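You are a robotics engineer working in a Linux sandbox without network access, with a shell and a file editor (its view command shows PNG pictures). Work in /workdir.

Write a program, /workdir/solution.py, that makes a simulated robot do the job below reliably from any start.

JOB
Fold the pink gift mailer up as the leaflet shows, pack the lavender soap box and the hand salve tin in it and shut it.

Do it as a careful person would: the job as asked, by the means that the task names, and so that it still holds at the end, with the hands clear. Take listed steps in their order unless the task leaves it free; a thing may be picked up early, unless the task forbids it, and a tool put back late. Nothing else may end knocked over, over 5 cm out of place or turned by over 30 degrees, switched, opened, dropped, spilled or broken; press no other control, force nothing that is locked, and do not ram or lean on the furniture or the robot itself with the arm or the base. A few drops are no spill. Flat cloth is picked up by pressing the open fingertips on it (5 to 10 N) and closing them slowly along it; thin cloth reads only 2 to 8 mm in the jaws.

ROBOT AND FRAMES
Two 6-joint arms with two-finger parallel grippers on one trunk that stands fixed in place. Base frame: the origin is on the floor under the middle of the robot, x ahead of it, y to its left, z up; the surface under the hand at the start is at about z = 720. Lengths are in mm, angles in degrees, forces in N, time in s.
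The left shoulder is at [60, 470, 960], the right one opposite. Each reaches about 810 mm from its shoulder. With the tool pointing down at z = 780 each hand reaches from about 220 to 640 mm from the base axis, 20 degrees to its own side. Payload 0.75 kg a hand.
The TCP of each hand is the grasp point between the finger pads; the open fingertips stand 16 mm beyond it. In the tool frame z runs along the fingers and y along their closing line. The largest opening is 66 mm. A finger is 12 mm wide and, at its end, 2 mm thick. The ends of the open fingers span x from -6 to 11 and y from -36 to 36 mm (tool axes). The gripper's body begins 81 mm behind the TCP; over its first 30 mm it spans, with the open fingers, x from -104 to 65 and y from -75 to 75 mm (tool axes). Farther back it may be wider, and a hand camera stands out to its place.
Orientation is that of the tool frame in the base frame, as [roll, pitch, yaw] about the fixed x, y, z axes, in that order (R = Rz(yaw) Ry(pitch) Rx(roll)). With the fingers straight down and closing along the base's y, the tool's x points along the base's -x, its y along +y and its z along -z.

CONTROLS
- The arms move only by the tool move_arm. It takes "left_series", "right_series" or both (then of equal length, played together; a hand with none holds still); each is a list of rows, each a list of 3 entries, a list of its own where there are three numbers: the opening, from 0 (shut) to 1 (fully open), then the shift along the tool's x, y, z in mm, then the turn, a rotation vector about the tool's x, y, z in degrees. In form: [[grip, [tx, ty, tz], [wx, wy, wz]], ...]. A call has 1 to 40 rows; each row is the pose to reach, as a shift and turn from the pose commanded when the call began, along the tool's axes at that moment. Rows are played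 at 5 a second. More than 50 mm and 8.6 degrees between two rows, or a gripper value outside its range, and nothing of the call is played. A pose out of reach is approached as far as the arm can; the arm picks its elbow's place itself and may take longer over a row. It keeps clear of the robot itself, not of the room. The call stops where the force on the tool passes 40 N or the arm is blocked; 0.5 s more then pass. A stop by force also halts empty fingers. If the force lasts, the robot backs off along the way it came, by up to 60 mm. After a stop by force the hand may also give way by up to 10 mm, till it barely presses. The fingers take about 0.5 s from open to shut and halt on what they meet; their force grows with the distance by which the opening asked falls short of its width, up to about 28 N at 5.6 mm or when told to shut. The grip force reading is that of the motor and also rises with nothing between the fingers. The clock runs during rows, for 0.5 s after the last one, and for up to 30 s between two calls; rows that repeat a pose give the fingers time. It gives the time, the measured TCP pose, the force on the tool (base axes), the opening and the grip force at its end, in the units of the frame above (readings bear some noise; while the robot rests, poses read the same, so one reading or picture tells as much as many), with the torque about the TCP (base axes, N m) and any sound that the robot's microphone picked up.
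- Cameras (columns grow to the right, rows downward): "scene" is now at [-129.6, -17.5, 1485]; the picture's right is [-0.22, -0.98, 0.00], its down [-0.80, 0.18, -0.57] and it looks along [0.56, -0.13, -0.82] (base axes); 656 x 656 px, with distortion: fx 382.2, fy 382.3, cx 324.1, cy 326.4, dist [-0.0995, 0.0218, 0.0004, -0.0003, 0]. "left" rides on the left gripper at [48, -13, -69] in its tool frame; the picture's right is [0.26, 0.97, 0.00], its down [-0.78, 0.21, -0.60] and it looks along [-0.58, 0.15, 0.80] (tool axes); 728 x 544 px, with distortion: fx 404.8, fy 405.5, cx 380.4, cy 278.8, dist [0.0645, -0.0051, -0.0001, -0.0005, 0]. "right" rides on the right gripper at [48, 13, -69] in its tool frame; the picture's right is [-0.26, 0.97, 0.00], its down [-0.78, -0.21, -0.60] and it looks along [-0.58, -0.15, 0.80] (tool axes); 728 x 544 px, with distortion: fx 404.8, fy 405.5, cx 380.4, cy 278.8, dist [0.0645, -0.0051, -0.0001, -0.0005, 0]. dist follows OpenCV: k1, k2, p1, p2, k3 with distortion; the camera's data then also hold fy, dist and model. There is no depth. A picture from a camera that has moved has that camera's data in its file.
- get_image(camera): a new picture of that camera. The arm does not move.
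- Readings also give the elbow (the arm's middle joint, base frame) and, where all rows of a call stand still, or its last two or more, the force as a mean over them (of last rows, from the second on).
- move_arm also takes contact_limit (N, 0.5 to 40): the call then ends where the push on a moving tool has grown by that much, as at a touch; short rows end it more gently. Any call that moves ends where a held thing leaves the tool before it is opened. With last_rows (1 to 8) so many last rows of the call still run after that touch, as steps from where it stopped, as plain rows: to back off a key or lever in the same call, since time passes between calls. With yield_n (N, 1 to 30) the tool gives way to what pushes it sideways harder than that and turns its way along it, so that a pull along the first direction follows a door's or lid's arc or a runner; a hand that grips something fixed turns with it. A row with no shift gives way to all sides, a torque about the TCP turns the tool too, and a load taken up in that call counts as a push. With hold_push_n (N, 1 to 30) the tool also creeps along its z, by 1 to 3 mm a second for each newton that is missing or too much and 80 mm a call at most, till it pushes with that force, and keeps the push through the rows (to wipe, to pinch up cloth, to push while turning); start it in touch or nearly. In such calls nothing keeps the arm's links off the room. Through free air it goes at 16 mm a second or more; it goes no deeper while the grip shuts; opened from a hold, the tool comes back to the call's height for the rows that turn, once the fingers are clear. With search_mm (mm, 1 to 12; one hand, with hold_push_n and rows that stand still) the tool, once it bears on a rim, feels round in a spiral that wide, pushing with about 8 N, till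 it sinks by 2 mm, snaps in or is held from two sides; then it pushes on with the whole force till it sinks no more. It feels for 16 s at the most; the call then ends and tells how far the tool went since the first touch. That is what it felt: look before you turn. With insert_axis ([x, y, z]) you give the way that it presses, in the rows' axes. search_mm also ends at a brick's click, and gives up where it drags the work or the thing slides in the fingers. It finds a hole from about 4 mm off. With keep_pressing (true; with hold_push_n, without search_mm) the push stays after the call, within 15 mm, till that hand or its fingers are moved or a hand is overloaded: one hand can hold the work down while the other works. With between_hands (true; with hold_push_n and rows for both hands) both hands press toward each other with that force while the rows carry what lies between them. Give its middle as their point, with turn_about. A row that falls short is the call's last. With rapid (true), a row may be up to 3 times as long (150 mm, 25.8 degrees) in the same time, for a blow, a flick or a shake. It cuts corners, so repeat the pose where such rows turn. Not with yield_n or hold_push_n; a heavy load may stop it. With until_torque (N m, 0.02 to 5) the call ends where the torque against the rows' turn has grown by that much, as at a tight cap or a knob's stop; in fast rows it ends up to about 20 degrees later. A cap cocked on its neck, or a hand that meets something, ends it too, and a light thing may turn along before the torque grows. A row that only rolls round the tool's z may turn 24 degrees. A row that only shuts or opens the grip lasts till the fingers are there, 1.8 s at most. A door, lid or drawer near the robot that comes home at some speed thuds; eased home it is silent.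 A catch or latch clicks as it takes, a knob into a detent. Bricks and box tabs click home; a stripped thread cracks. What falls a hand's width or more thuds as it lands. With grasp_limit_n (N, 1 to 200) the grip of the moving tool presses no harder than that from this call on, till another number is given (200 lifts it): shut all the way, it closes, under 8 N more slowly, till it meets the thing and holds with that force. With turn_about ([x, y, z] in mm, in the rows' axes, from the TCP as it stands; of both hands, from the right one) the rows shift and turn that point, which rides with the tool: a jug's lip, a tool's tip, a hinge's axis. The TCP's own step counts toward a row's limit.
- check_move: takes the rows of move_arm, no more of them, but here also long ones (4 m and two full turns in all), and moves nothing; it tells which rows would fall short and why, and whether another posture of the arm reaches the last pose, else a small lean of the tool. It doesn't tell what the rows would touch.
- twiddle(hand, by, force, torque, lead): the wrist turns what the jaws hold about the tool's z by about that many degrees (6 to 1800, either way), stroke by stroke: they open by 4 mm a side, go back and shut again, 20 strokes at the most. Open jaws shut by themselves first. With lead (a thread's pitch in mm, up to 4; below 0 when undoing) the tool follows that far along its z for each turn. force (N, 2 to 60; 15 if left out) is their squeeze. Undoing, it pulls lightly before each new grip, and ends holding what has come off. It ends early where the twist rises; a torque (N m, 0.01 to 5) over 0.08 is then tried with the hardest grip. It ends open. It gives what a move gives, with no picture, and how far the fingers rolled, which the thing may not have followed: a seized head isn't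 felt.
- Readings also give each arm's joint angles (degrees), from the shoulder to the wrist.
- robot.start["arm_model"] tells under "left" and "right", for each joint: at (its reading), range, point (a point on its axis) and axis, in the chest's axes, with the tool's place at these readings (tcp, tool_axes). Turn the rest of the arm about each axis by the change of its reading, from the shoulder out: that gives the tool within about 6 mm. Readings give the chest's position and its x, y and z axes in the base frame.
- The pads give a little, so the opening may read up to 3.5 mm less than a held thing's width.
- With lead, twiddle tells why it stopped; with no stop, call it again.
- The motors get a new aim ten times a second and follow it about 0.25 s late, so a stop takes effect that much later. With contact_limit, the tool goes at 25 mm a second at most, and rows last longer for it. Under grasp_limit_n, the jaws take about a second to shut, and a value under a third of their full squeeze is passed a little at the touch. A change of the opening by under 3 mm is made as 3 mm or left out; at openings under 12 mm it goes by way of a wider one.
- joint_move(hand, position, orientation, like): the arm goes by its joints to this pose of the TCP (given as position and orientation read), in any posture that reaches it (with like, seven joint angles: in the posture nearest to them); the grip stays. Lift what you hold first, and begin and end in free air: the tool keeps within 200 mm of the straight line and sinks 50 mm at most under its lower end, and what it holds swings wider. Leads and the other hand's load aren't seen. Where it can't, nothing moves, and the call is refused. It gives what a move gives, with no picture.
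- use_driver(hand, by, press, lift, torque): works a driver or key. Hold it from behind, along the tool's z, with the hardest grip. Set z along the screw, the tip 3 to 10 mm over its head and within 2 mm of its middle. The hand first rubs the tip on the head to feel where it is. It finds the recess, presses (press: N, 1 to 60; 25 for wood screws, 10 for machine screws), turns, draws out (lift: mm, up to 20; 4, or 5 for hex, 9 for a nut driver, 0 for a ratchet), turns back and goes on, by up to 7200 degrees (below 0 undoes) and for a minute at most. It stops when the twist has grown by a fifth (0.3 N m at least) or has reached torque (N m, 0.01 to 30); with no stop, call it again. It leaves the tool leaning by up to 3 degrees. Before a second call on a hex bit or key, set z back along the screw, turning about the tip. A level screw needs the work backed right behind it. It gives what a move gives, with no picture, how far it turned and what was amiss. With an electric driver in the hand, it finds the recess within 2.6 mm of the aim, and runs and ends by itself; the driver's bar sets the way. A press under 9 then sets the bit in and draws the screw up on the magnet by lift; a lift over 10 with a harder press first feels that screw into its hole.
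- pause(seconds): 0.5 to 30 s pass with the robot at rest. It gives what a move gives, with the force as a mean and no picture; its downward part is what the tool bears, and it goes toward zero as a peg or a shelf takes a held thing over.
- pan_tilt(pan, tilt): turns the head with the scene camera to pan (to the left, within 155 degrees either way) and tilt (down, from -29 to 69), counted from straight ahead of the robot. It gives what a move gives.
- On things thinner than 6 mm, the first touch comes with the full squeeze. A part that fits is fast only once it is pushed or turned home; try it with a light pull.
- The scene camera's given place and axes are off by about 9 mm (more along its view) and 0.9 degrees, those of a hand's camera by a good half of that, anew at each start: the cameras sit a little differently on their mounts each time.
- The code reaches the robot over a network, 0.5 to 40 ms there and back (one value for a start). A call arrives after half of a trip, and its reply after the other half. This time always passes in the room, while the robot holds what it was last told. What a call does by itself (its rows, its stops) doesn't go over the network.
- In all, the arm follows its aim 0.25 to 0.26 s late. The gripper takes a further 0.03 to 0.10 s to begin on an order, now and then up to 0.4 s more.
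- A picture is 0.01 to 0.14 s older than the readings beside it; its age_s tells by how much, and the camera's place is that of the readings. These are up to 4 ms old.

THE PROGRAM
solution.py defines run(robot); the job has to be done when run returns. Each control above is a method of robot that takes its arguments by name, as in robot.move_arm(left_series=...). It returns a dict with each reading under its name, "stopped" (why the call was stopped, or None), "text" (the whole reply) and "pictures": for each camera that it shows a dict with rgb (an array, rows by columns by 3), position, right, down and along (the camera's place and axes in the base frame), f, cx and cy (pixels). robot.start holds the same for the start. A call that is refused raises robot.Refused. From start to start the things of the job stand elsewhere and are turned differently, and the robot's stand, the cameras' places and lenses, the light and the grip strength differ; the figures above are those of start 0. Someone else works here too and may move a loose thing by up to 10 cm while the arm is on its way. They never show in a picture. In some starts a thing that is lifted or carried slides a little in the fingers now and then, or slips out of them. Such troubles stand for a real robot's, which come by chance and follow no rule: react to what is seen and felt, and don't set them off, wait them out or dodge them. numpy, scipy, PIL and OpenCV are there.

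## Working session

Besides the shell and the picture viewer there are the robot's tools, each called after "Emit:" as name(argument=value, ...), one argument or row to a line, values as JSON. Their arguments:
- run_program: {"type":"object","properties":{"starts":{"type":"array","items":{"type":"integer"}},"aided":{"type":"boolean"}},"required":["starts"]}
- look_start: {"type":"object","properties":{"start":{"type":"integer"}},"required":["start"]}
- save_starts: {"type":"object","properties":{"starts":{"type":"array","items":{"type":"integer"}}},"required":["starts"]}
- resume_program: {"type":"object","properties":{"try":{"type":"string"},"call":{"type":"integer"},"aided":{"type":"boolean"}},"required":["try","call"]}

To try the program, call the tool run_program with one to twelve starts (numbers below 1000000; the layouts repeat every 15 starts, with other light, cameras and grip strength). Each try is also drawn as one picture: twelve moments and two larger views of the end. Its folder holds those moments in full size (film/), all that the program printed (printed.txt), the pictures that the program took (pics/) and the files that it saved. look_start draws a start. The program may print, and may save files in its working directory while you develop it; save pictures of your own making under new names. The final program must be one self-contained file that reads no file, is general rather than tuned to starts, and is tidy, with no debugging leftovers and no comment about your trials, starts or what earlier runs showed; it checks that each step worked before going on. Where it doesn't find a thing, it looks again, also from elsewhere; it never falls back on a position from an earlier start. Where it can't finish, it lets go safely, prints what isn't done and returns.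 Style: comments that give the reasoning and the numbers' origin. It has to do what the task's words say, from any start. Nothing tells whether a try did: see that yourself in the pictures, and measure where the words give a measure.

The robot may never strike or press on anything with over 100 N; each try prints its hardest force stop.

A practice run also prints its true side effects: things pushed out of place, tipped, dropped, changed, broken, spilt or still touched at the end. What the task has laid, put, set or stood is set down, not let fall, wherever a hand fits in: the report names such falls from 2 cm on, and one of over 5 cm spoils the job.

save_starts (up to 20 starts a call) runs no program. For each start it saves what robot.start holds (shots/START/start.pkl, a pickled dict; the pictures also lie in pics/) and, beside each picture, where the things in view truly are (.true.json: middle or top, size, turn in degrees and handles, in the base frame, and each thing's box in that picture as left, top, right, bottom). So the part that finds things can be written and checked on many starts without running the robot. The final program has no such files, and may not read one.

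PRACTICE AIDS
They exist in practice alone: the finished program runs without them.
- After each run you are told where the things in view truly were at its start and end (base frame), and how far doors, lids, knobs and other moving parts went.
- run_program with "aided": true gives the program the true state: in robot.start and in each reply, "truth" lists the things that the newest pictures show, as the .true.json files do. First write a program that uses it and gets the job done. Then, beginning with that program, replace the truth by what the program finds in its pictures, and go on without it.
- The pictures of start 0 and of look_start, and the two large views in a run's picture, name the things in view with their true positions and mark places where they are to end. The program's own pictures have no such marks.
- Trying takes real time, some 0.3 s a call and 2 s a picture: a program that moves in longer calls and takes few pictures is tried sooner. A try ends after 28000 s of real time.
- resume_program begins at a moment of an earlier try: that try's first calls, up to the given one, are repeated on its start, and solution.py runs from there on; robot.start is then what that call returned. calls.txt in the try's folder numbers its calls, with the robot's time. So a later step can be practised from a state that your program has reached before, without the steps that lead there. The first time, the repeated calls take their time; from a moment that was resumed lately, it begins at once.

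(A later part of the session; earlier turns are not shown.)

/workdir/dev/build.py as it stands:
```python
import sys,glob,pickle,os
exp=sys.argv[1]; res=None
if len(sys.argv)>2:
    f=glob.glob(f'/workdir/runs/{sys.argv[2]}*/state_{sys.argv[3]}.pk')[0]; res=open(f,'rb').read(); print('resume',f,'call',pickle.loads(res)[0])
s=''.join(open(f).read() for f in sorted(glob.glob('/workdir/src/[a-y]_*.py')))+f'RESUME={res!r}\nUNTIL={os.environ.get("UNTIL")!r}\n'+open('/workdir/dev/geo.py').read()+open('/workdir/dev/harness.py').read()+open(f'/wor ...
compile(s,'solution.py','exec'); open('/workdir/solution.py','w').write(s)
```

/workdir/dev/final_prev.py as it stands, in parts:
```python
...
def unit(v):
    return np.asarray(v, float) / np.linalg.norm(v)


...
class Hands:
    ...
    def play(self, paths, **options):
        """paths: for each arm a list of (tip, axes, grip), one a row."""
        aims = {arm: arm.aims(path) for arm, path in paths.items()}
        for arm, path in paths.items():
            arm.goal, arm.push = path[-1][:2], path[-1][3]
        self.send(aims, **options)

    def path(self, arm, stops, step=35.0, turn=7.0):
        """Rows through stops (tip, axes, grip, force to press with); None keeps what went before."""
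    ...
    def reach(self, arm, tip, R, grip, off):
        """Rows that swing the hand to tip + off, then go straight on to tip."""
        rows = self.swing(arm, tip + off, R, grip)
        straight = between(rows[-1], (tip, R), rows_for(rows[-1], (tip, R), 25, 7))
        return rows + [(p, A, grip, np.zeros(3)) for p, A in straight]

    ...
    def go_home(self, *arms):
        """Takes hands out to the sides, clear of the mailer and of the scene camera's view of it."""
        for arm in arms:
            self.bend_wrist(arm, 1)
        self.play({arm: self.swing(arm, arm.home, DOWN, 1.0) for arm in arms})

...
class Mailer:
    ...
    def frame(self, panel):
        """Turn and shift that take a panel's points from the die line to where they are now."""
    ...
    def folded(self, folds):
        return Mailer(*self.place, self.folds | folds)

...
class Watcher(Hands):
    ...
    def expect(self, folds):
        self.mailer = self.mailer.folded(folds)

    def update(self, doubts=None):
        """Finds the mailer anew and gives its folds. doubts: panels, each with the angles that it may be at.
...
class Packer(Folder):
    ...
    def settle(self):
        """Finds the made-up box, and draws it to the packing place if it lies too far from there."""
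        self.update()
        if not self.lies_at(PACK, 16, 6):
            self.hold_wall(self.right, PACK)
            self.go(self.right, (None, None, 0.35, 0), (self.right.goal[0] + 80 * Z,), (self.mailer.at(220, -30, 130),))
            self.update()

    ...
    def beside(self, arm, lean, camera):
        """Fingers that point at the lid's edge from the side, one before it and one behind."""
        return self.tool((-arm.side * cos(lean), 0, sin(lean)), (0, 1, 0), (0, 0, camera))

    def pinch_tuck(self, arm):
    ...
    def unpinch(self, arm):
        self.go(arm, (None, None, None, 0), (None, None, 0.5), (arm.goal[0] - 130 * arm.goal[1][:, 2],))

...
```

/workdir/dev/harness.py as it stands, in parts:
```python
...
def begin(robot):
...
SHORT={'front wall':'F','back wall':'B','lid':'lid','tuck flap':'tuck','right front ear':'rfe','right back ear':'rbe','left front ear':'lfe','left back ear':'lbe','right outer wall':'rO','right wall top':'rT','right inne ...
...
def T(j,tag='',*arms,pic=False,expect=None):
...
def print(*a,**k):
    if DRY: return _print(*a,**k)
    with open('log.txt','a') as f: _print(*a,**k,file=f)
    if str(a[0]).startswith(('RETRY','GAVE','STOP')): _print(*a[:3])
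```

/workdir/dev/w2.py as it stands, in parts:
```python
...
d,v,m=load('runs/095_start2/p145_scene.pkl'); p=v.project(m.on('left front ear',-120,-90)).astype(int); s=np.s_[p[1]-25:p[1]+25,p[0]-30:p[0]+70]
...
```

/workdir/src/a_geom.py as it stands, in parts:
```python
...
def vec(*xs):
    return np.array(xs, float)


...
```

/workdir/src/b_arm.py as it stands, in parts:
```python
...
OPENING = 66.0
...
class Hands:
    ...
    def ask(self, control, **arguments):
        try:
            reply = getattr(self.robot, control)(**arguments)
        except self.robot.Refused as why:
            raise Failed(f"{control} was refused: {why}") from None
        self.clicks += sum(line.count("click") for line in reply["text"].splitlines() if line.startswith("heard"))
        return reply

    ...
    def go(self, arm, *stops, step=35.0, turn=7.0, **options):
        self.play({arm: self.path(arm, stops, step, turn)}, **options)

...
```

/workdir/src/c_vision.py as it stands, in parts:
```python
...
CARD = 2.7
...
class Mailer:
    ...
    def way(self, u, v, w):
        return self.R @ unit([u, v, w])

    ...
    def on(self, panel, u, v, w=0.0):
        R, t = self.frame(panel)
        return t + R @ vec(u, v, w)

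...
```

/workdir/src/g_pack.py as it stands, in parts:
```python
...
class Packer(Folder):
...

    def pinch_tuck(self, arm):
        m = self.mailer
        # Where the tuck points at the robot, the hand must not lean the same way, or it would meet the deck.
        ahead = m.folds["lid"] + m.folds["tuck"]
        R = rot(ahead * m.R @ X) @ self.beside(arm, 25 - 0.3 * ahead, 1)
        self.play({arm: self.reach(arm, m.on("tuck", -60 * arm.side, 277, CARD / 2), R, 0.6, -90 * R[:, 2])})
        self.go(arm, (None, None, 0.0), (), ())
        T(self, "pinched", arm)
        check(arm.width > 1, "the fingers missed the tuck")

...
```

```bash
cd /workdir; for s in 100 101 102 104; do echo == $s; sed -n '/MARK tin/,/MARK lwing/p' runs/110_start$s/log.txt | cut -c1-260; done
```

```text
== 100
MARK tin call 310 t 674.5
   see [390.2 -12.1 -89.8] 0.91 {'back': 89} err [ 0.2 -0.5  0.2]
[314] pinched: | off [-0.4 -0.2] -0.2 | l miss [-1 0 0] F [-2 -3 0] w 2 f+/tuck:-0 f-/tuck:-0
   see [390.5 -12.  -90. ] 0.90 {'back': 89} err [ 0.5 -0.3  0.1]
[318] right wing squeezed: B=90 lid=-4 rW=8 | off [-20.1 -17.5] -12.3 | r miss [-0 -1 -2] F [ 1 -4 2] w 0
Trouble with the right wing at 702 s: the fingers missed the right wing.
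RETRY 321 the fingers missed the right wing [('fold_wing', 1585), ('check', 57)]
[321] failed: B=89 lid=-1 tuck=1 | off [-0.9 -8.4] -2.0
MARK fail1 call 321 t 702.4
   MSG 329 the right forearm leant on something, up to 15 N
   MSG 330 the right forearm leant on something, up to 16 N
   see [382.3 -11.  -92.8] 0.90 {'back': 91} err [-0.   0.  -0.6]
[334] pinched: B=90 | off [-0. -0.3] 0.4 | l miss [ 1 2 -0] F [-1 -3 1] w 2 f+/tuck:-1 f-/tuck:-0
   see [382.8 -10.9 -92.9] 0.91 {'back': 91} err [ 0.7  0.  -0.5]
[338] right wing squeezed: rW=172 | off [-0.2 -0.7] 0.1 | r miss [ 4 2 -1] F [ 7 -6 5] w 6 f-/lid:0 f+/right wing:-1
   see [382.5 -10.8 -92.8] 0.90 {'back': 90, 'right wing': 90} err [ 0.3 -0.2 -0.1]
[342] DONE the right wing: rW=91 | off [-0.2 -0.3] 0.1
MARK rwing call 342 t 745.7
   see [382.5 -10.9 -92.7] 0.89 {'back': 90} err [ 0.3 -0.3  0.1]
[346] pinched: | off [-0.3 -0.4] 0.1 | r miss [-1 1 -0] F [ 2 -3 0] w 2 f+/tuck:0 f-/tuck:-1
   see [382.8 -10.8 -92.7] 0.91 {'back': 90} err [ 0.7 -0.5 -0.3]
[350] left wing squeezed: lid=1 tuck=3 lW=172 | off [2.1 0.4] 0.1 tilt 2 z 724.0 | l miss [-5 3 0] F [-8 -5 5] w 6 f-/lid:-2 f-/left wing:-4
   see [382.9 -12.9 -93.2] 0.84 {'back': 90, 'left wing': 92} err [ 0.1 -0.2 -0.3]
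[354] DONE the left wing: B=88 lid=-1 tuck=1 lW=91 | off [-0.2 -0.1] 0.3
MARK lwing call 354 t 781.1
== 101
MARK tin call 316 t 698.4
   see [388.5 -12.9 -90.1] 0.91 {'back': 89} err [-0.3  0.5 -0.2]
[320] pinched: tuck=1 | off [-0. 1.] -0.4 | l miss [2 1 1] F [-1 -3 1] w 2 f+/tuck:0 f-/tuck:-1
   see [389.2 -12.5 -90.4] 0.93 {'back': 89} err [-0.4  0.4  0.1]
[324] right wing squeezed: B=90 lid=-4 tuck=-1 rW=5 | off [-16.7 -16.6] -11.1 | r miss [ 1 0 -1] F [ 1 -4 1] w 0
Trouble with the right wing at 726 s: the fingers missed the right wing.
RETRY 327 the fingers missed the right wing [('fold_wing', 1585), ('check', 57)]
[327] failed: B=89 lid=-1 tuck=1 | off [-0.7 -8.5] -2.4
MARK fail1 call 327 t 726.3
   MSG 335 the right forearm leant on something, up to 23 N
   MSG 335 stops so far: 1
   MSG 335 stopped in row 4 (right hand): the arm was blocked (forearm on something outside); the commanded pose is now the measured one
   MSG 338 stops so far: 1
   see [380.6 -11.3 -93.2] 0.92 {'back': 90} err [-0.4  0.5 -0.1]
   MSG 340 stops so far: 1
   MSG 341 stops so far: 1
   MSG 342 stops so far: 1
[342] pinched: B=90 | off [0.3 0.3] 0.1 | l miss [ 2 0 -0] F [-2 -2 1] w 2 f+/tuck:0 f-/tuck:-1
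   MSG 343 stops so far: 1
   see [380.9 -11.1 -93.3] 0.94 {'back': 90} err [-0.   0.5 -0.2]
   MSG 345 stops so far: 1
   MSG 346 stops so far: 1
[346] right wing squeezed: rW=172 | off [-1.1 -0.3] -0.1 | r miss [ 4 1 -0] F [ 7 -5 4] w 6 f-/lid:-0 f+/right wing:-1
   MSG 347 stops so far: 1
   MSG 348 stops so far: 1
   MSG 349 stops so far: 1
   see [380.6  -9.7 -93.3] 0.87 {'back': 90, 'right wing': 91} err [-0.2  0.6  0.2]
[350] DONE the right wing: rW=91 | off [0.6 0.2] -0.2
MARK rwing call 350 t 771.3
   see [380.7  -9.5 -93.5] 0.89 {'back': 90} err [-0.1  0.8  0. ]
   MSG 352 stops so far: 1
   MSG 353 stops so far: 1
   MSG 354 stops so far: 1
[354] pinched: | off [0.5 0.2] 0.4 | r miss [-0 0 -1] F [ 3 -3 1] w 2 f+/tuck:-0 f-/tuck:-0
   MSG 355 stops so far: 1
   see [380.9  -9.5 -93.3] 0.87 {'back': 90} err [ 0.2  0.5 -0.4]
   MSG 357 stops so far: 1
   MSG 358 stops so far: 1
[358] left wing squeezed: lid=-5 lW=12 | off [ 21.1 -14.3] 8.4 tilt 1 z 723.0 | l miss [-3 4 -2] F [-2 -3 2] w 0
   MSG 359 stops so far: 1
   MSG 360 stops so far: 1
   MSG 361 stops so far: 1
Trouble with the left wing at 807 s: the fingers missed the left wing.
RETRY 361 the fingers missed the left wing [('fold_wing', 1585), ('check', 57)]
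[361] failed: B=89 lid=-1 rT=84 | off [ 0.8 -10.2] 2.4
MARK fail2 call 361 t 806.6
   MSG 362 stops so far: 1
   MSG 363 stops so far: 1
   MSG 364 stops so far: 1
   MSG 365 stops so far: 1
   MSG 366 stops so far: 1
   MSG 367 stops so far: 1
   MSG 368 stops so far: 1
   MSG 369 stops so far: 1
   MSG 370 stops so far: 1
   see [370.2  -9.8 -90.3] 0.89 {'back': 92} err [-0.5  0.   0.7]
   MSG 372 stops so far: 1
   MSG 373 stops so far: 1
   MSG 374 stops so far: 1
[374] pinched: B=90 lid=2 tuck=-1 | off [-0. 0.4] -0.6 | r miss [-1 1 -0] F [ 3 -2 -0] w 2 f+/tuck:-1 f-/tuck:0
   MSG 375 stops so far: 1
   see [369.9  -9.8 -90.4] 0.85 {'back': 93} err [-0.7 -0.   0.4]
   MSG 377 stops so far: 1
   MSG 378 stops so far: 1
[378] left wing squeezed: lW=172 | off [ 0.1 -0.3] -0.2 | l miss [-3 2 0] F [-7 -5 3] w 7 f+/lid:-1 f+/left wing:0 f-/left wing:0
   MSG 379 stops so far: 1
   MSG 380 stops so far: 1
   MSG 381 stops so far: 1
   see [369.3  -9.9 -90.4] 0.88 {'back': 91, 'left wing': 90} err [-0.4 -0.1  0. ]
[382] DONE the left wing: B=92 lW=90 | off [-0.1 0.4] -0.0
MARK lwing call 382 t 850.4
== 102
MARK tin call 304 t 660.1
   see [389.2 -15.5 -90. ] 0.89 {'back': 89} err [ 1.  -0.3 -0.1]
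[308] pinched: | off [-0.3 -1.2] -0.5 | l miss [ 2 -0 -1] F [-3 -3 1] w 2 f+/tuck:-0 f-/tuck:-0
   see [389.5 -15.5 -90.1] 0.90 {'back': 89} err [ 0.6 -0.2  0. ]
[312] right wing squeezed: B=90 tuck=2 rW=172 | off [-0. 0.5] 0.6 tilt 2 z 723.0 | r miss [2 1 0] F [ 5 -6 4] w 6 f+/lid:0 f+/right wing:-3
   see [390.7 -15.9 -89.6] 0.89 {'back': 89, 'right wing': 92} err [ 0.7 -0.6  0. ]
[316] DONE the right wing: B=89 lid=-1 rW=91 | off [-0.6 -0.7] -0.0
MARK rwing call 316 t 687.8
   see [390.8 -15.8 -89.5] 0.87 {'back': 89} err [ 0.9 -0.4  0.1]
[320] pinched: B=90 | off [-0.3 0.3] 0.2 | r miss [-1 -1 0] F [ 1 -2 1] w 2 f+/tuck:-1 f-/tuck:0
   see [391.7 -16.2 -89.3] 0.89 {'back': 89} err [ 0.5 -0.8 -0. ]
[324] left wing squeezed: lid=1 lW=172 | off [-1.4 0.4] -0.4 tilt 1 z 723.0 | l miss [-3 1 -0] F [-7 -5 4] w 6 f-/lid:0 f-/left wing:-3
   see [393.  -15.2 -89.5] 0.85 {'back': 90, 'left wing': 91} err [ 0.9 -0.4  0.2]
[328] DONE the left wing: B=89 lid=-1 lW=91 | off [-0.4 -0.9] -0.2
MARK lwing call 328 t 722.6
== 104
MARK tin call 314 t 684.5
   see [388.2 -10.5 -90.3] 0.95 {'back': 89} err [ 0.  -0.7  0.1]
[318] pinched: tuck=1 | off [-0.6 -0.1] -0.4 | l miss [ 2 -0 1] F [-1 -3 1] w 2 f+/tuck:-0 f-/tuck:-1
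   see [388.6  -9.6 -90.7] 0.92 {'back': 89} err [ 0.4  0.3 -0. ]
[322] right wing squeezed: B=90 rT=86 rW=172 | off [-0. 1.5] 0.7 tilt 2 z 724.0 | r miss [4 1 1] F [ 6 -5 3] w 6 f+/lid:-0 f+/right wing:-3
   see [390.   -9.2 -90.7] 0.87 {'back': 90, 'right wing': 92} err [ 0.2  0.4 -0.1]
[326] DONE the right wing: B=89 lid=-1 rW=91 | off [ 0.4 -0.2] 0.1
MARK rwing call 326 t 712.6
   see [389.8  -9.1 -90.5] 0.90 {'back': 89} err [ 0.1  0.5 -0. ]
[330] pinched: B=90 | off [0.3 0.3] 0.3 | r miss [-0 1 -0] F [ 1 -2 -0] w 2 f+/tuck:-1 f-/tuck:0
   see [390.1  -9.1 -90.6] 0.93 {'back': 90} err [-0.1  0.3 -0.4]
[334] left wing squeezed: lid=1 lW=172 | off [-0.6 1. ] -0.2 tilt 2 z 723.0 | l miss [-4 2 0] F [-7 -6 4] w 6 f-/lid:-0 f-/left wing:-3
   see [391.8  -8.6 -91. ] 0.87 {'back': 90, 'left wing': 91} err [ 0.4 -0.  -0.5]
[338] DONE the left wing: B=89 lid=-1 lW=91 | off [-0. -0.4] 0.5
MARK lwing call 338 t 747.6
```

```bash
cd /workdir && sed -n '322,342p' runs/110_start101/calls.txt | cut -c1-220; grep -l "leant\|blocked" runs/*/log.txt; grep -h "leant\|blocked" runs/*/log.txt | cut -c1-150 | tail -20; ls runs/110_start101 | grep -v '^p[0-9]'
```

```text
322 708.1 s get_image
323 714.5 s move_arm
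324 719.9 s move_arm
325 722.6 s move_arm
326 724.0 s move_arm
327 726.3 s move_arm
328 727.4 s move_arm
329 728.4 s move_arm
330 729.3 s move_arm
331 730.6 s move_arm
332 731.4 s move_arm
333 732.3 s move_arm
334 733.2 s move_arm
335 734.8 s move_arm
336 735.5 s joint_move
337 736.3 s joint_move
338 743.6 s move_arm
339 743.6 s get_image
340 744.6 s move_arm
341 750.4 s move_arm
342 752.1 s move_arm
runs/110_start100/log.txt
runs/110_start101/log.txt
   MSG 329 the right forearm leant on something, up to 15 N
   MSG 330 the right forearm leant on something, up to 16 N
   MSG 335 the right forearm leant on something, up to 23 N
   MSG 335 stopped in row 4 (right hand): the arm was blocked (forearm on something outside); the commanded pose is now the measured one
calls.txt
film
film.png
log.txt
pics
printed.txt
solution.py
state_back.pk
state_cal.pk
state_curlleft.pk
state_curlright.pk
state_fail1.pk
state_fail2.pk
state_flaps.pk
state_front.pk
state_lears.pk
state_left.pk
state_lwing.pk
state_moved.pk
state_rears.pk
state_right.pk
state_rwing.pk
state_shut.pk
state_soap.pk
state_tin.pk
```

View /workdir/runs/110_start101/film.png

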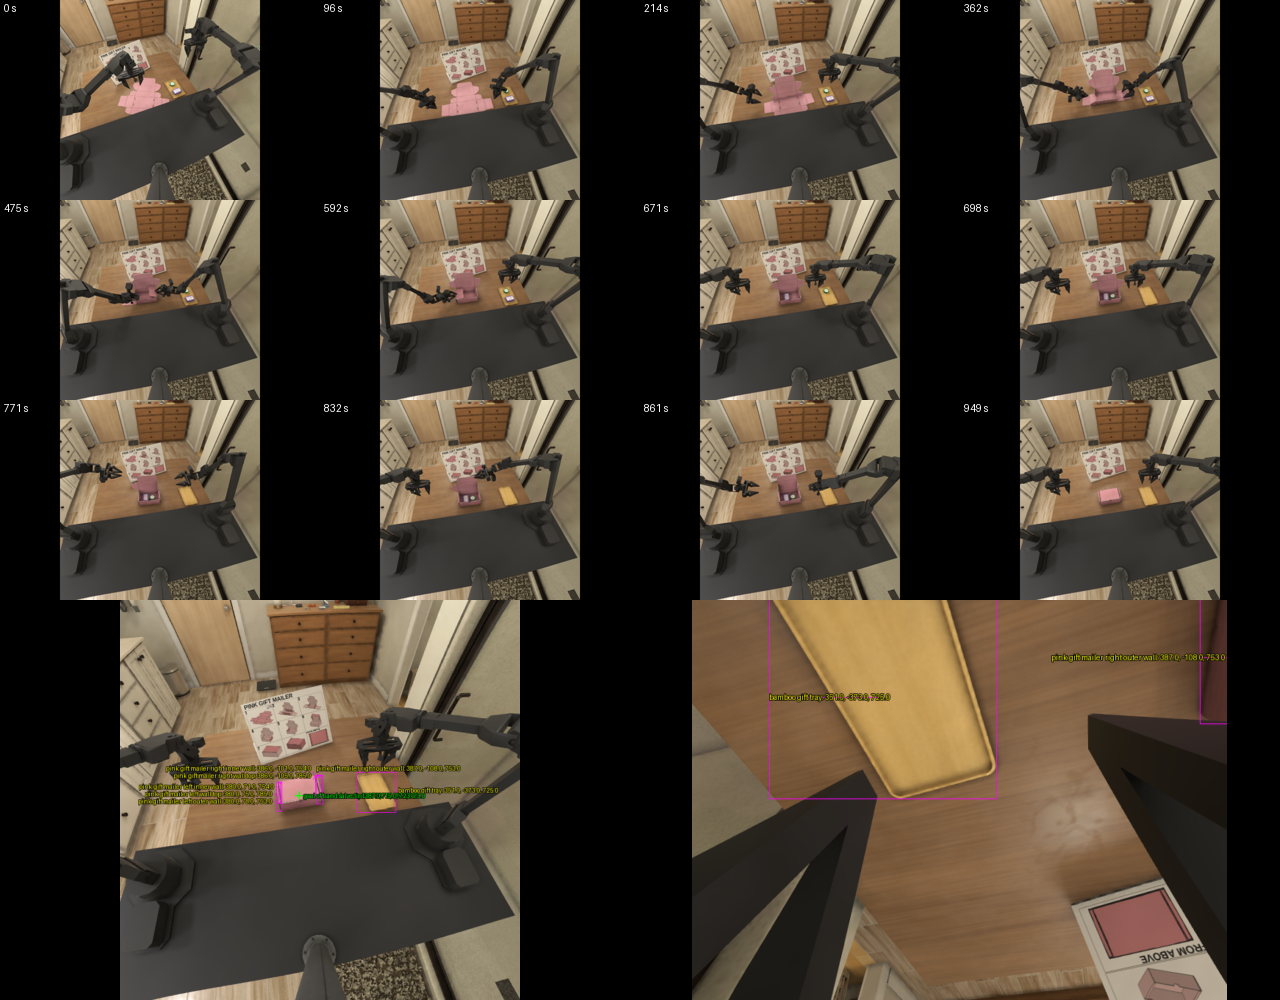

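```bash
cd /workdir && cat > dev/e57.py <<'E'
def run(robot):
    self=j=begin(robot); arm=j.right
    s, other, wing = -arm.side, self.other(arm), arm.name + " wing"
    self.settle()
    self.go_home(*self.arms)
    self.pinch_tuck(other)
    self.go(other, (None, None, None, -8 * Z)); T(j,'pressed',other)
    self.update()
    m, R = self.mailer, self.beside(arm, 15, -1)
    A, t = m.frame("lid")
    hinge, o, n = t + A @ vec(81.7 * s, 190, CARD / 2), s * A[:, 0], A[:, 2]
    off = m.way(s, 0, 0.2) * 60
    def at(along, ahead, opening, force=2.0):
        normal = unit(n * along - o * ahead)
        return hinge + along * o + (ahead - opening / 2) * n, R, opening / OPENING, force * normal
    self.play({arm: self.reach(arm, *at(36, -22, 10)[:3], off)}); T(j,'start',arm)
    sweep = (36, 0, 25),(36,9,33), (36, 18, 42),(34,27,50), (32, 37, 58), (18, 46, 64), (2, 48, 64)
    for k in sweep:
        self.go(arm,at(*k),step=10); T(j,str(k),arm,other); print({SHORT[k]:v['now'] for k,v in j.robot.truth.items() if k in('right wall top','back wall','lid','right lid wing')})
        for c in 'right',: j.ask('get_image',camera=c)
E
python3 dev/build.py e57 110_start100 tin
```

```text
resume /workdir/runs/110_start100/state_tin.pk call 310
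```

Emit:
resume_program(
  try="runs/110_start100",
  call=310,
  aided=true,
)

```text
start 100: the program ran to its end; ended at 699 s after 21 calls; force stops 0; side effects: gift mailer flap is still touched; gift mailer right dust is still touched; picture: runs/111_start100/film.png
truly, at the start (base frame, mm): pink gift mailer middle [335.0, 12.0, 721.0], turned -65.0 degrees; lavender soap box middle [337.0, -379.0, 733.0], turned -92.0 degrees; pink gift mailer inside top [338.0, 14.0, 723.0], turned -65.0 degrees; hand salve tin middle [430.0, -389.0, 732.0], turned -96.0 degrees; pink gift mailer front wall middle [253.0, -26.0, 721.0], turned to 0.0 degrees (shut 90.0, open 0.0); pink gift mailer left front ear middle [205.0, 80.0, 721.0], turned to -0.0 degrees (shut 90.0, open 0.0); pink gift mailer left outer wall middle [282.0, 126.0, 721.0], turned to -0.0 degrees (shut 90.0, open 0.0); pink gift mailer right front ear middle [303.0, -131.0, 721.0], turned to -0.0 degrees (shut 90.0, open 0.0); pink gift mailer right outer wall middle [387.0, -101.0, 721.0], turned to -0.0 degrees (shut 90.0, open 0.0); pink gift mailer back wall middle [417.0, 50.0, 721.0], turned to -0.0 degrees (shut 90.0, open 0.0); bamboo gift tray middle [382.0, -384.0, 725.0], turned -96.0 degrees; outer shower door middle [168.0, -645.0, 944.0], slid to 0.0 (shut 0.0, open 580.0); pink gift mailer left wall top middle [268.0, 157.0, 721.0], turned to 0.0 degrees (shut 90.0, open 0.0); pink gift mailer right wall top middle [402.0, -133.0, 721.0], turned to 0.0 degrees (shut 90.0, open 0.0); pink gift mailer left back ear middle [367.0, 155.0, 721.0], turned to 0.0 degrees (shut 90.0, open 0.0); pink gift mailer right back ear middle [464.0, -56.0, 721.0], turned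 to 0.0 degrees (shut 90.0, open 0.0)
truly, at the end (base frame, mm): pink gift mailer middle [372.0, -1.0, 722.0], turned -98.0 degrees; lavender soap box middle [386.0, 28.0, 732.0], turned -9.0 degrees; pink gift mailer inside top [376.0, -1.0, 723.0], turned -98.0 degrees; hand salve tin middle [378.0, -33.0, 732.0], turned -73.0 degrees; pink gift mailer right lid wing middle [397.0, -90.0, 843.0], turned to 84.2 degrees (shut 90.0, open 0.0); pink gift mailer tuck flap middle [434.0, -10.0, 927.0], turned to -1.3 degrees (shut 90.0, open 0.0); pink gift mailer lid middle [432.0, -9.0, 842.0], turned to -1.6 degrees (shut 90.0, open 0.0); pink gift mailer right wall top middle [359.0, -90.0, 785.0], turned to 84.9 degrees (shut 90.0, open 0.0); pink gift mailer left lid wing middle [447.0, 95.0, 843.0], turned to 0.0 degrees (shut 90.0, open 0.0); pink gift mailer right back ear middle [392.0, -95.0, 752.0], turned to 89.5 degrees (shut 90.0, open 0.0); pink gift mailer right inner wall middle [360.0, -86.0, 754.0], turned to 94.4 degrees (shut 90.0, open 0.0); pink gift mailer right outer wall middle [359.0, -93.0, 753.0], turned to 89.6 degrees (shut 90.0, open 0.0); pink gift mailer back wall middle [431.0, -9.0, 753.0], turned to 90.2 degrees (shut 90.0, open 0.0); pink gift mailer right front ear middle [327.0, -85.0, 752.0], turned to 89.5 degrees (shut 90.0, open 0.0); pink gift mailer left wall top middle [385.0, 88.0, 785.0], turned to 85.4 degrees (shut 90.0, open 0.0); pink gift mailer front wall middle [314.0, 8.0, 753.0], turned to 90.3 degrees (shut 90.0, open 0.0)
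truly, parts that move: pink gift mailer front wall turns from 90 (shut) to 0 (open) degrees: 0 at the start, 0 to 149.5 on the way, 90.3 at the end; pink gift mailer left front ear turns from 90 (shut) to 0 (open) degrees: -0 at the start, -32.2 to 164.3 on the way, 89.5 at the end; pink gift mailer left outer wall turns from 90 (shut) to 0 (open) degrees: -0 at the start, -2.7 to 90 on the way, 89.6 at the end; pink gift mailer right front ear turns from 90 (shut) to 0 (open) degrees: -0 at the start, -32.2 to 162.9 on the way, 89.5 at the end; pink gift mailer right outer wall turns from 90 (shut) to 0 (open) degrees: -0 at the start, -0 to 90.4 on the way, 89.6 at the end; pink gift mailer back wall turns from 90 (shut) to 0 (open) degrees: -0 at the start, -0 to 142.3 on the way, 90.2 at the end; outer shower door slides from 0 (shut) to 580 (open) mm: 0 at the start, 0 to 0 on the way, 0 at the end; pink gift mailer left wall top turns from 90 (shut) to 0 (open) degrees: 0 at the start, -0.6 to 99 on the way, 85.4 at the end
```

```bash
cd /workdir; cut -c1-260 runs/111_start100/log.txt; ls runs/111_start100/*.png
```

```text
   see [390.2 -12.1 -89.9] 0.89 {'back': 89} err [ 0.2 -0.5  0.2]
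[314] pinched: F=90 B=89 rfe=90 rbe=90 lfe=90 lbe=90 rO=90 rT=85 rI=94 lO=90 lT=85 lI=94 | off [-0.4 -0.2] -0.2 | l miss [-1 0 0] F [-2 -2 1] w 2 f+/tuck:-0 f-/tuck:-0
[315] pressed: lid=-1 tuck=2 | off [-0.4 -0.2] -0.2 | l miss [-0 2 0] F [-1 -1 10] w 2 f+/tuck:-0 f-/tuck:-0
   see [390.5 -11.6 -90.1] 0.90 {'back': 89} err [ 0.4  0.1 -0.1]
[317] start: | off [-0.1 -0.5] 0.1 | r miss [-1 -1 -0] F [ 1 -3 1] w 10
[318] (36, 0, 25): rW=12 | off [-1. -1.4] -0.7 | r miss [-1 -2 1] F [ 2 5 -3] w 25 f+/right wing:-1 | l miss [-0 1 0] F [-1 -1 8] w 2 f+/tuck:-0 f-/tuck:-1
{'rW': 12.3, 'rT': 84.9, 'lid': -1.1, 'B': 89.4}
[320] (36, 9, 33): rW=14 | off [-2.1 -3.6] -2.2 | r miss [-2 -1 1] F [-0 5 -1] w 32 f+/right wing:-1 | l miss [0 0 0] F [-1 -2 10] w 2 f+/tuck:-1 f-/tuck:-0
{'rW': 14.5, 'rT': 84.9, 'lid': -1.1, 'B': 89.6}
[322] (36, 18, 42): rW=21 | off [-3.1 -5. ] -3.1 | r miss [-4 -3 1] F [-1 5 -3] w 41 f+/right wing:-0 | l miss [ 0 -0 0] F [-1 -2 9] w 2 f+/tuck:-1 f-/tuck:-0
{'rW': 21.2, 'rT': 84.9, 'lid': -1.1, 'B': 89.8}
[324] (34, 27, 50): tuck=-0 | off [-5. -8.] -5.0 | r miss [-2 -0 2] F [ 0 6 -3] w 49 f+/right wing:-1 | l miss [ 1 -1 0] F [-2 -2 8] w 3 f+/tuck:-1 f-/tuck:0
{'rW': 20.3, 'rT': 84.9, 'lid': -1.3, 'B': 90.0}
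[326] (32, 37, 58): rW=22 | off [ -7.4 -11.2] -7.5 | r miss [-1 1 1] F [-0 5 -2] w 58 f+/right wing:0 | l miss [ 1 -2 -0] F [-1 -2 9] w 3 f+/tuck:-0 f-/tuck:-1
{'rW': 22.3, 'rT': 84.9, 'lid': -1.4, 'B': 90.1}
[328] (18, 46, 64): B=90 tuck=-1 rW=46 | off [ -8.2 -12.3] -8.0 | r miss [ 1 -1 1] F [ 2 5 -2] w 64 f+/right wing:0 | l miss [ 1 -2 -0] F [-1 -2 8] w 3 f+/tuck:-1 f-/tuck:-1
{'rW': 46.3, 'rT': 84.9, 'lid': -1.6, 'B': 90.2}
[330] (2, 48, 64): rW=84 | off [ -8.3 -12.1] -8.1 | r miss [-1 -2 0] F [ 5 -3 3] w 64 f+/right wing:0 | l miss [ 1 -2 -0] F [-1 -1 8] w 3 f+/tuck:-0 f-/tuck:-1
{'rW': 84.1, 'rT': 84.9, 'lid': -1.6, 'B': 90.2}
runs/111_start100/film.png
runs/111_start100/p311_scene.png
runs/111_start100/p316_scene.png
runs/111_start100/p319_right.png
runs/111_start100/p321_right.png
runs/111_start100/p323_right.png
runs/111_start100/p325_right.png
runs/111_start100/p327_right.png
runs/111_start100/p329_right.png
runs/111_start100/p331_right.png
```

```bash
cd /workdir/runs/111_start100 && python3 -c "
import cv2,numpy as np
a=[cv2.imread(f'p{n}_right.png') for n in (319,323,327,329)]
cv2.imwrite('/tmp/w.png',np.vstack([np.hstack(a[:2]),np.hstack(a[2:])]))"; ls film
```

```text
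00_0s.png
01_24s.png
02_51s.png
03_103s.png
04_136s.png
05_174s.png
06_231s.png
07_288s.png
08_365s.png
09_512s.png
10_638s.png
11_699s.png
```

View /tmp/w.png

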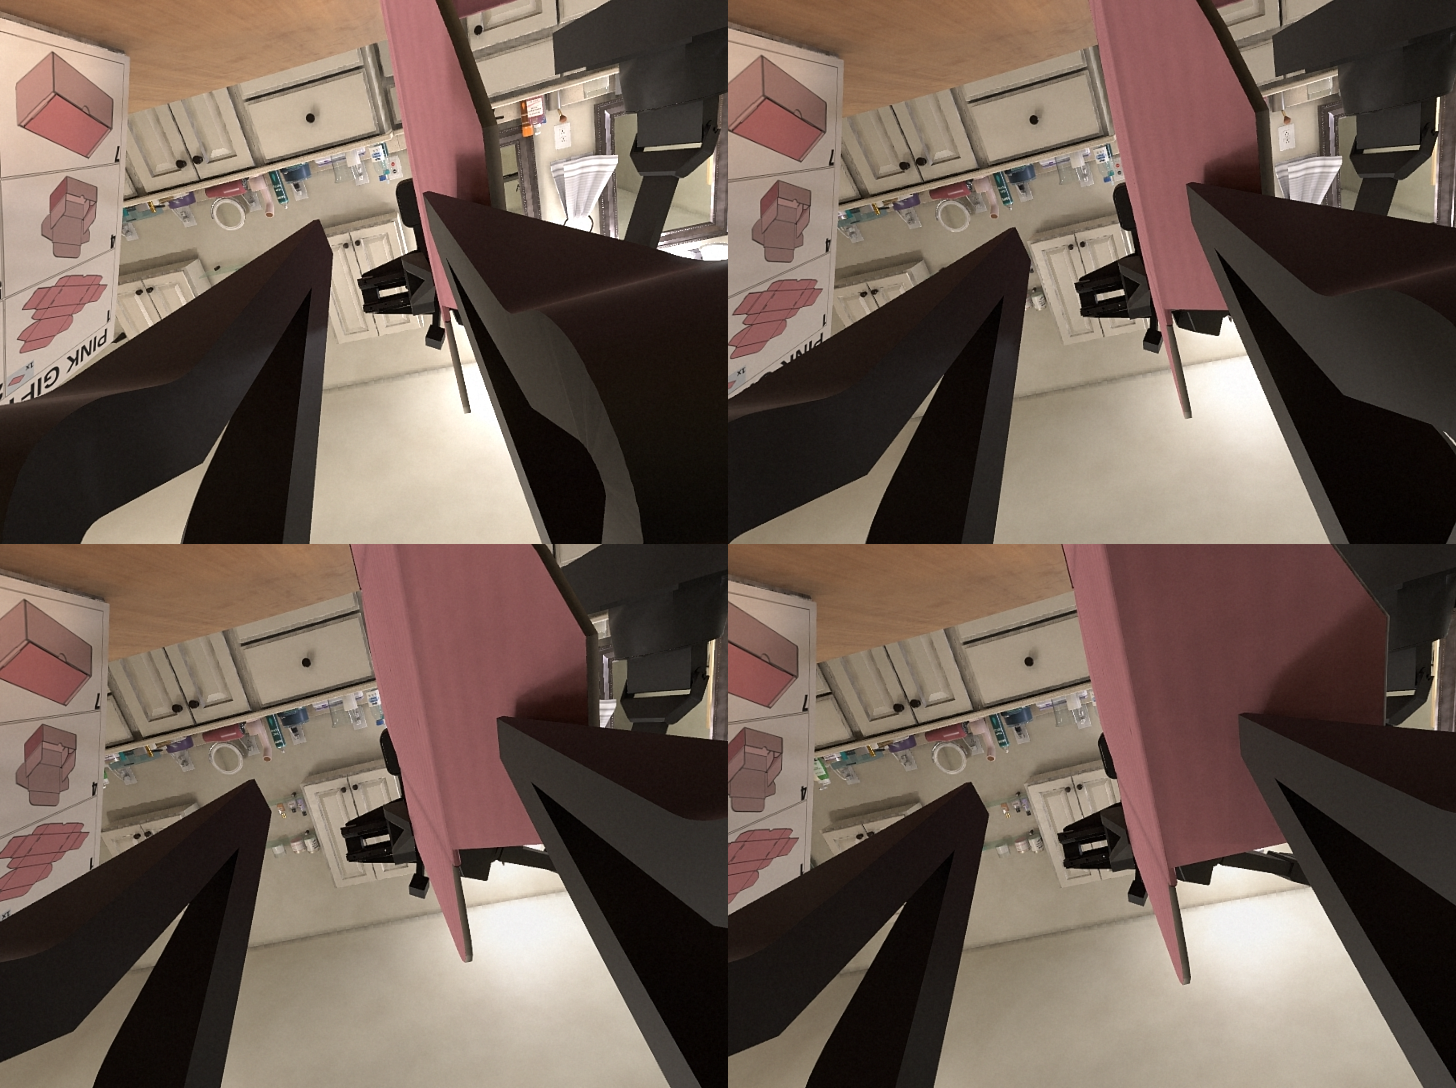

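```bash
cd /workdir && cat > dev/e57.py <<'E'
def run(robot):
    self=j=begin(robot); arm=j.right
    s, other, wing = -arm.side, self.other(arm), arm.name + " wing"
    for lean,push in ((-12,3),(0,8),(-12,8),(0,0)):
        print('VARIANT',lean,push)
        self.update()
        self.pinch_tuck(other); m=self.mailer
        A, t = m.frame("tuck"); spot, R0 = A.T @ (other.goal[0] - t), A.T @ other.goal[1]
        def held(angle):
            A, t = m.folded({'lid': angle}).frame("tuck")
            return t + A @ spot, A @ R0
        self.go(other, held(lean/2), held(lean), (None, None, None, -push * m.folded({'lid':lean}).frame('lid')[0][:,1])); T(j,'pressed',other)
        self.expect({'lid':lean}); self.update()
        m2, R = self.mailer, self.beside(arm, 15, -1)
        A, t = m2.frame("lid")
        hinge, o, n = t + A @ vec(81.7 * s, 190, CARD / 2), s * A[:, 0], A[:, 2]
        off = m.way(s, 0, 0.2) * 60
        def at(along, ahead, opening, force=2.0):
            normal = unit(n * along - o * ahead)
            return hinge + along * o + (ahead - opening / 2) * n, R, opening / OPENING, force * normal
        self.play({arm: self.reach(arm, *at(36, -22, 10)[:3], off)})
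        for k in (36, 0, 25), (36, 18, 42),(34,27,50):
            self.go(arm,at(*k),step=10); T(j,str(k)); print('    ',{SHORT[k]:v['now'] for k,v in j.robot.truth.items() if k in('right wall top','back wall','lid','right lid wing')})
        self.go(arm,at(36,0,25,0),at(36,-22,10,0),(at(36,-22,10,0)[0]+off,))
        self.go(other,(None,None,None,0),held(0)); self.expect({'lid':0,wing:10}); self.unpinch(other)
E
python3 dev/build.py e57 110_start100 tin
```

```text
resume /workdir/runs/110_start100/state_tin.pk call 310
```

Emit:
resume_program(
  try="runs/110_start100",
  call=310,
  aided=true,
)

```text
start 100: the program ran to its end; ended at 745 s after 48 calls; force stops 0; side effects: none; picture: runs/112_start100/film.png
truly, at the start (base frame, mm): pink gift mailer middle [335.0, 12.0, 721.0], turned -65.0 degrees; lavender soap box middle [337.0, -379.0, 733.0], turned -92.0 degrees; pink gift mailer inside top [338.0, 14.0, 723.0], turned -65.0 degrees; hand salve tin middle [430.0, -389.0, 732.0], turned -96.0 degrees; pink gift mailer front wall middle [253.0, -26.0, 721.0], turned to 0.0 degrees (shut 90.0, open 0.0); pink gift mailer left front ear middle [205.0, 80.0, 721.0], turned to -0.0 degrees (shut 90.0, open 0.0); pink gift mailer left outer wall middle [282.0, 126.0, 721.0], turned to -0.0 degrees (shut 90.0, open 0.0); pink gift mailer right front ear middle [303.0, -131.0, 721.0], turned to -0.0 degrees (shut 90.0, open 0.0); pink gift mailer right outer wall middle [387.0, -101.0, 721.0], turned to -0.0 degrees (shut 90.0, open 0.0); pink gift mailer back wall middle [417.0, 50.0, 721.0], turned to -0.0 degrees (shut 90.0, open 0.0); bamboo gift tray middle [382.0, -384.0, 725.0], turned -96.0 degrees; outer shower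 door middle [168.0, -645.0, 944.0], slid to 0.0 (shut 0.0, open 580.0); pink gift mailer left wall top middle [268.0, 157.0, 721.0], turned to 0.0 degrees (shut 90.0, open 0.0); pink gift mailer right wall top middle [402.0, -133.0, 721.0], turned to 0.0 degrees (shut 90.0, open 0.0); pink gift mailer left back ear middle [367.0, 155.0, 721.0], turned to 0.0 degrees (shut 90.0, open 0.0); pink gift mailer right back ear middle [464.0, -56.0, 721.0], turned to 0.0 degrees (shut 90.0, open 0.0)
truly, at the end (base frame, mm): pink gift mailer middle [385.0, -8.0, 721.0], turned -93.0 degrees; lavender soap box middle [395.0, 21.0, 732.0], turned -3.0 degrees; pink gift mailer inside top [389.0, -8.0, 723.0], turned -93.0 degrees; hand salve tin middle [392.0, -40.0, 731.0], turned -68.0 degrees; pink gift mailer right lid wing middle [438.0, -116.0, 843.0], turned to 8.0 degrees (shut 90.0, open 0.0); pink gift mailer right wall top middle [381.0, -98.0, 785.0], turned to 84.9 degrees (shut 90.0, open 0.0); pink gift mailer left lid wing middle [450.0, 94.0, 843.0], turned to 0.0 degrees (shut 90.0, open 0.0); pink gift mailer right inner wall middle [381.0, -95.0, 754.0], turned to 94.4 degrees (shut 90.0, open 0.0); pink gift mailer lid middle [446.0, -11.0, 842.0], turned to -1.4 degrees (shut 90.0, open 0.0); pink gift mailer tuck flap middle [448.0, -11.0, 927.0], turned to 1.1 degrees (shut 90.0, open 0.0); pink gift mailer back wall middle [444.0, -11.0, 753.0], turned to 89.8 degrees (shut 90.0, open 0.0); pink gift mailer left wall top middle [389.0, 82.0, 785.0], turned to 85.4 degrees (shut 90.0, open 0.0); bamboo gift tray middle [382.0, -384.0, 725.0], turned -96.0 degrees; pink gift mailer left outer wall middle [389.0, 85.0, 753.0], turned to 89.6 degrees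 (shut 90.0, open 0.0); pink gift mailer left inner wall middle [389.0, 78.0, 754.0], turned to 94.0 degrees (shut 90.0, open 0.0); pink gift mailer front wall middle [326.0, -6.0, 753.0], turned to 90.3 degrees (shut 90.0, open 0.0)
truly, parts that move: pink gift mailer front wall turns from 90 (shut) to 0 (open) degrees: 0 at the start, 0 to 90.3 on the way, 90.3 at the end; pink gift mailer left front ear turns from 90 (shut) to 0 (open) degrees: -0 at the start, -0 to -0 on the way, -0 at the end; pink gift mailer left outer wall turns from 90 (shut) to 0 (open) degrees: -0 at the start, -0 to 89.6 on the way, 89.6 at the end; pink gift mailer right front ear turns from 90 (shut) to 0 (open) degrees: -0 at the start, -0 to 89.5 on the way, 89.5 at the end; pink gift mailer right outer wall turns from 90 (shut) to 0 (open) degrees: -0 at the start, -0 to 89.6 on the way, 89.6 at the end; pink gift mailer back wall turns from 90 (shut) to 0 (open) degrees: -0 at the start, -0 to 89.8 on the way, 89.8 at the end; outer shower door slides from 0 (shut) to 580 (open) mm: 0 at the start, 0 to 0 on the way, 0 at the end; pink gift mailer left wall top turns from 90 (shut) to 0 (open) degrees: 0 at the start, 0 to 85.4 on the way, 85.4 at the end
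```

```bash
cd /workdir && cut -c1-220 runs/112_start100/log.txt
```

```text
VARIANT -12 3
   see [390.2 -11.5 -90.1] 0.91 {'back': 89} err [ 0.2  0.1 -0.1]
[313] pinched: F=91 B=89 tuck=1 rfe=90 rO=90 rT=85 rI=94 lO=90 lT=85 lI=94 | off [-0.1 -0.2] 0.0 | l miss [ 1 0 -1] F [-3 -4 1] w 2 f+/tuck:-0 f-/tuck:-0
[314] pressed: lid=-4 tuck=-2 | off [1.2 1.8] 0.1 tilt 5 z 727.0 | l miss [ 2 -1 0] F [-2 -3 4] w 2
   see [398.3 -12.8 -90.1] 0.87 {'back': 91} err [ 6.3 -0.2 -0.1]
[317] (36, 0, 25): rW=9 | off [-2.5 -9.8] -2.1 tilt 5 z 727.0
     {'rW': 8.6, 'rT': 84.9, 'lid': -4.4, 'B': 89.3}
[318] (36, 18, 42): lid=-6 rW=14 | off [ -6.5 -15. ] -5.1 tilt 4 z 727.0
     {'rW': 13.8, 'rT': 84.9, 'lid': -5.8, 'B': 89.3}
[319] (34, 27, 50): tuck=-4 rW=15 | off [ -9.5 -18.5] -7.2 tilt 4 z 727.0
     {'rW': 15.2, 'rT': 84.9, 'lid': -6.0, 'B': 89.3}
VARIANT 0 8
   see [389.1  -9.7 -90.1] 0.88 {'back': 88} err [ 0.3 -0.6  0.2]
[325] pinched: lid=-2 tuck=2 rW=1 | off [-0.7 1. ] -0.6 | l miss [ 1 0 -1] F [-2 -3 1] w 2 f+/tuck:-0 f-/tuck:-0
[326] pressed: | off [-0.4 2. ] -0.6 | l miss [ 1 1 -1] F [-2 -1 10] w 2 f+/tuck:-0 f-/tuck:-0
   see [390.9  -9.5 -90.5] 0.90 {'back': 87} err [-0.1 -0.3  0.2]
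[329] (36, 0, 25): rW=14 | off [-0.3 0.1] -0.2
     {'rW': 13.5, 'rT': 84.9, 'lid': -1.9, 'B': 89.4}
[330] (36, 18, 42): rW=22 | off [-2. -3.6] -2.9
     {'rW': 21.9, 'rT': 84.9, 'lid': -1.7, 'B': 89.7}
[331] (34, 27, 50): tuck=1 | off [-3.6 -5.6] -4.3
     {'rW': 21.7, 'rT': 84.9, 'lid': -1.8, 'B': 89.8}
VARIANT -12 8
   see [391.  -10.8 -91.3] 0.88 {'back': 89} err [-0.1 -0.4  0. ]
[337] pinched: rW=8 | off [-0.6 1.3] -0.4 | l miss [0 1 0] F [-3 -4 0] w 2 f+/tuck:-0 f-/tuck:-1
[338] pressed: lid=-7 tuck=-3 | off [2.4 2.6] -0.2 tilt 2 z 723.0 | l miss [ 3 -6 2] F [-1 -2 10] w 2 f+/tuck:-4
   see [396.2 -13.8 -91.5] 0.87 {'back': 91} err [ 2.7 -0.5 -0. ]
[341] (36, 0, 25): lid=-8 rW=12 | off [-1.7 -4.5] -1.3 tilt 1 z 723.0
     {'rW': 11.7, 'rT': 84.9, 'lid': -7.6, 'B': 89.7}
[342] (36, 18, 42): lid=-9 rW=20 | off [-4.7 -9. ] -3.8
     {'rW': 19.7, 'rT': 84.9, 'lid': -9.3, 'B': 89.7}
[343] (34, 27, 50): rW=22 | off [ -6.9 -12. ] -5.6
     {'rW': 21.8, 'rT': 84.9, 'lid': -9.4, 'B': 89.7}
VARIANT 0 0
   see [395.5  -9.9 -91.3] 0.89 {'back': 89} err [ 0.4 -0.3 -0. ]
[349] pinched: lid=-1 tuck=1 rW=8 | off [-0.3 -0.4] 0.0 | l miss [ 1 1 -1] F [-2 -4 1] w 2 f+/tuck:-1 f-/tuck:0
[350] pressed: | off [-0.2 -0.2] -0.3 | l miss [ 1 1 -1] F [-2 -4 0] w 2 f+/tuck:-0 f-/tuck:-0
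   see [395.7 -10.  -91.5] 0.87 {'back': 89} err [ 0.4 -0.2  0.1]
[353] (36, 0, 25): rW=14 | off [-0.6 -1.4] -0.7
     {'rW': 14.0, 'rT': 84.9, 'lid': -0.8, 'B': 89.7}
[354] (36, 18, 42): rW=20 | off [-2.7 -8.4] -3.8
     {'rW': 19.5, 'rT': 84.9, 'lid': -1.5, 'B': 89.8}
[355] (34, 27, 50): lid=-2 | off [ -4.3 -11.9] -5.4
     {'rW': 19.7, 'rT': 84.9, 'lid': -2.0, 'B': 89.8}
```

```bash
cd /workdir && python3 - <<'E'
import sys; sys.path.insert(0,'dev'); from ed import sub
sub('g_pack.py','''    def pinch_tuck(self, arm):
        m = self.mailer''','''    def pinch_tuck(self, arm, u=60, v=277):
        m = self.mailer''')
sub('g_pack.py','''m.on("tuck", -60 * arm.side, 277, CARD / 2)''','''m.on("tuck", -u * arm.side, v, CARD / 2)''')
E
cat > dev/e57.py <<'E'
def run(robot):
    self=j=begin(robot); arm=j.right
    s, other, wing = -arm.side, self.other(arm), arm.name + " wing"
    for u,v,push in ((25,265,12),(25,265,6),(10,258,12)):
        print('VARIANT',u,v,push)
        self.update()
        self.pinch_tuck(other,u,v); m=self.mailer
        self.go(other, (None, None, None, -push * Z)); T(j,'pressed',other)
        self.update()
        m2, R = self.mailer, self.beside(arm, 15, -1)
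        A, t = m2.frame("lid")
        hinge, o, n = t + A @ vec(81.7 * s, 190, CARD / 2), s * A[:, 0], A[:, 2]
        off = m.way(s, 0, 0.2) * 60
        def at(along, ahead, opening, force=2.0):
            normal = unit(n * along - o * ahead)
            return hinge + along * o + (ahead - opening / 2) * n, R, opening / OPENING, force * normal
        self.play({arm: self.reach(arm, *at(36, -22, 10)[:3], off)})
        for k in (36, 0, 25), (36, 18, 42),(34,27,50):
            self.go(arm,at(*k),step=10); T(j,str(k),other)
        self.go(arm,at(36,0,25,0),at(36,-22,10,0),(at(36,-22,10,0)[0]+off,))
        self.expect({'lid':0,wing:15}); self.unpinch(other); T(j,'off')
E
python3 dev/build.py e57 110_start100 tin
```

```text
resume /workdir/runs/110_start100/state_tin.pk call 310
```

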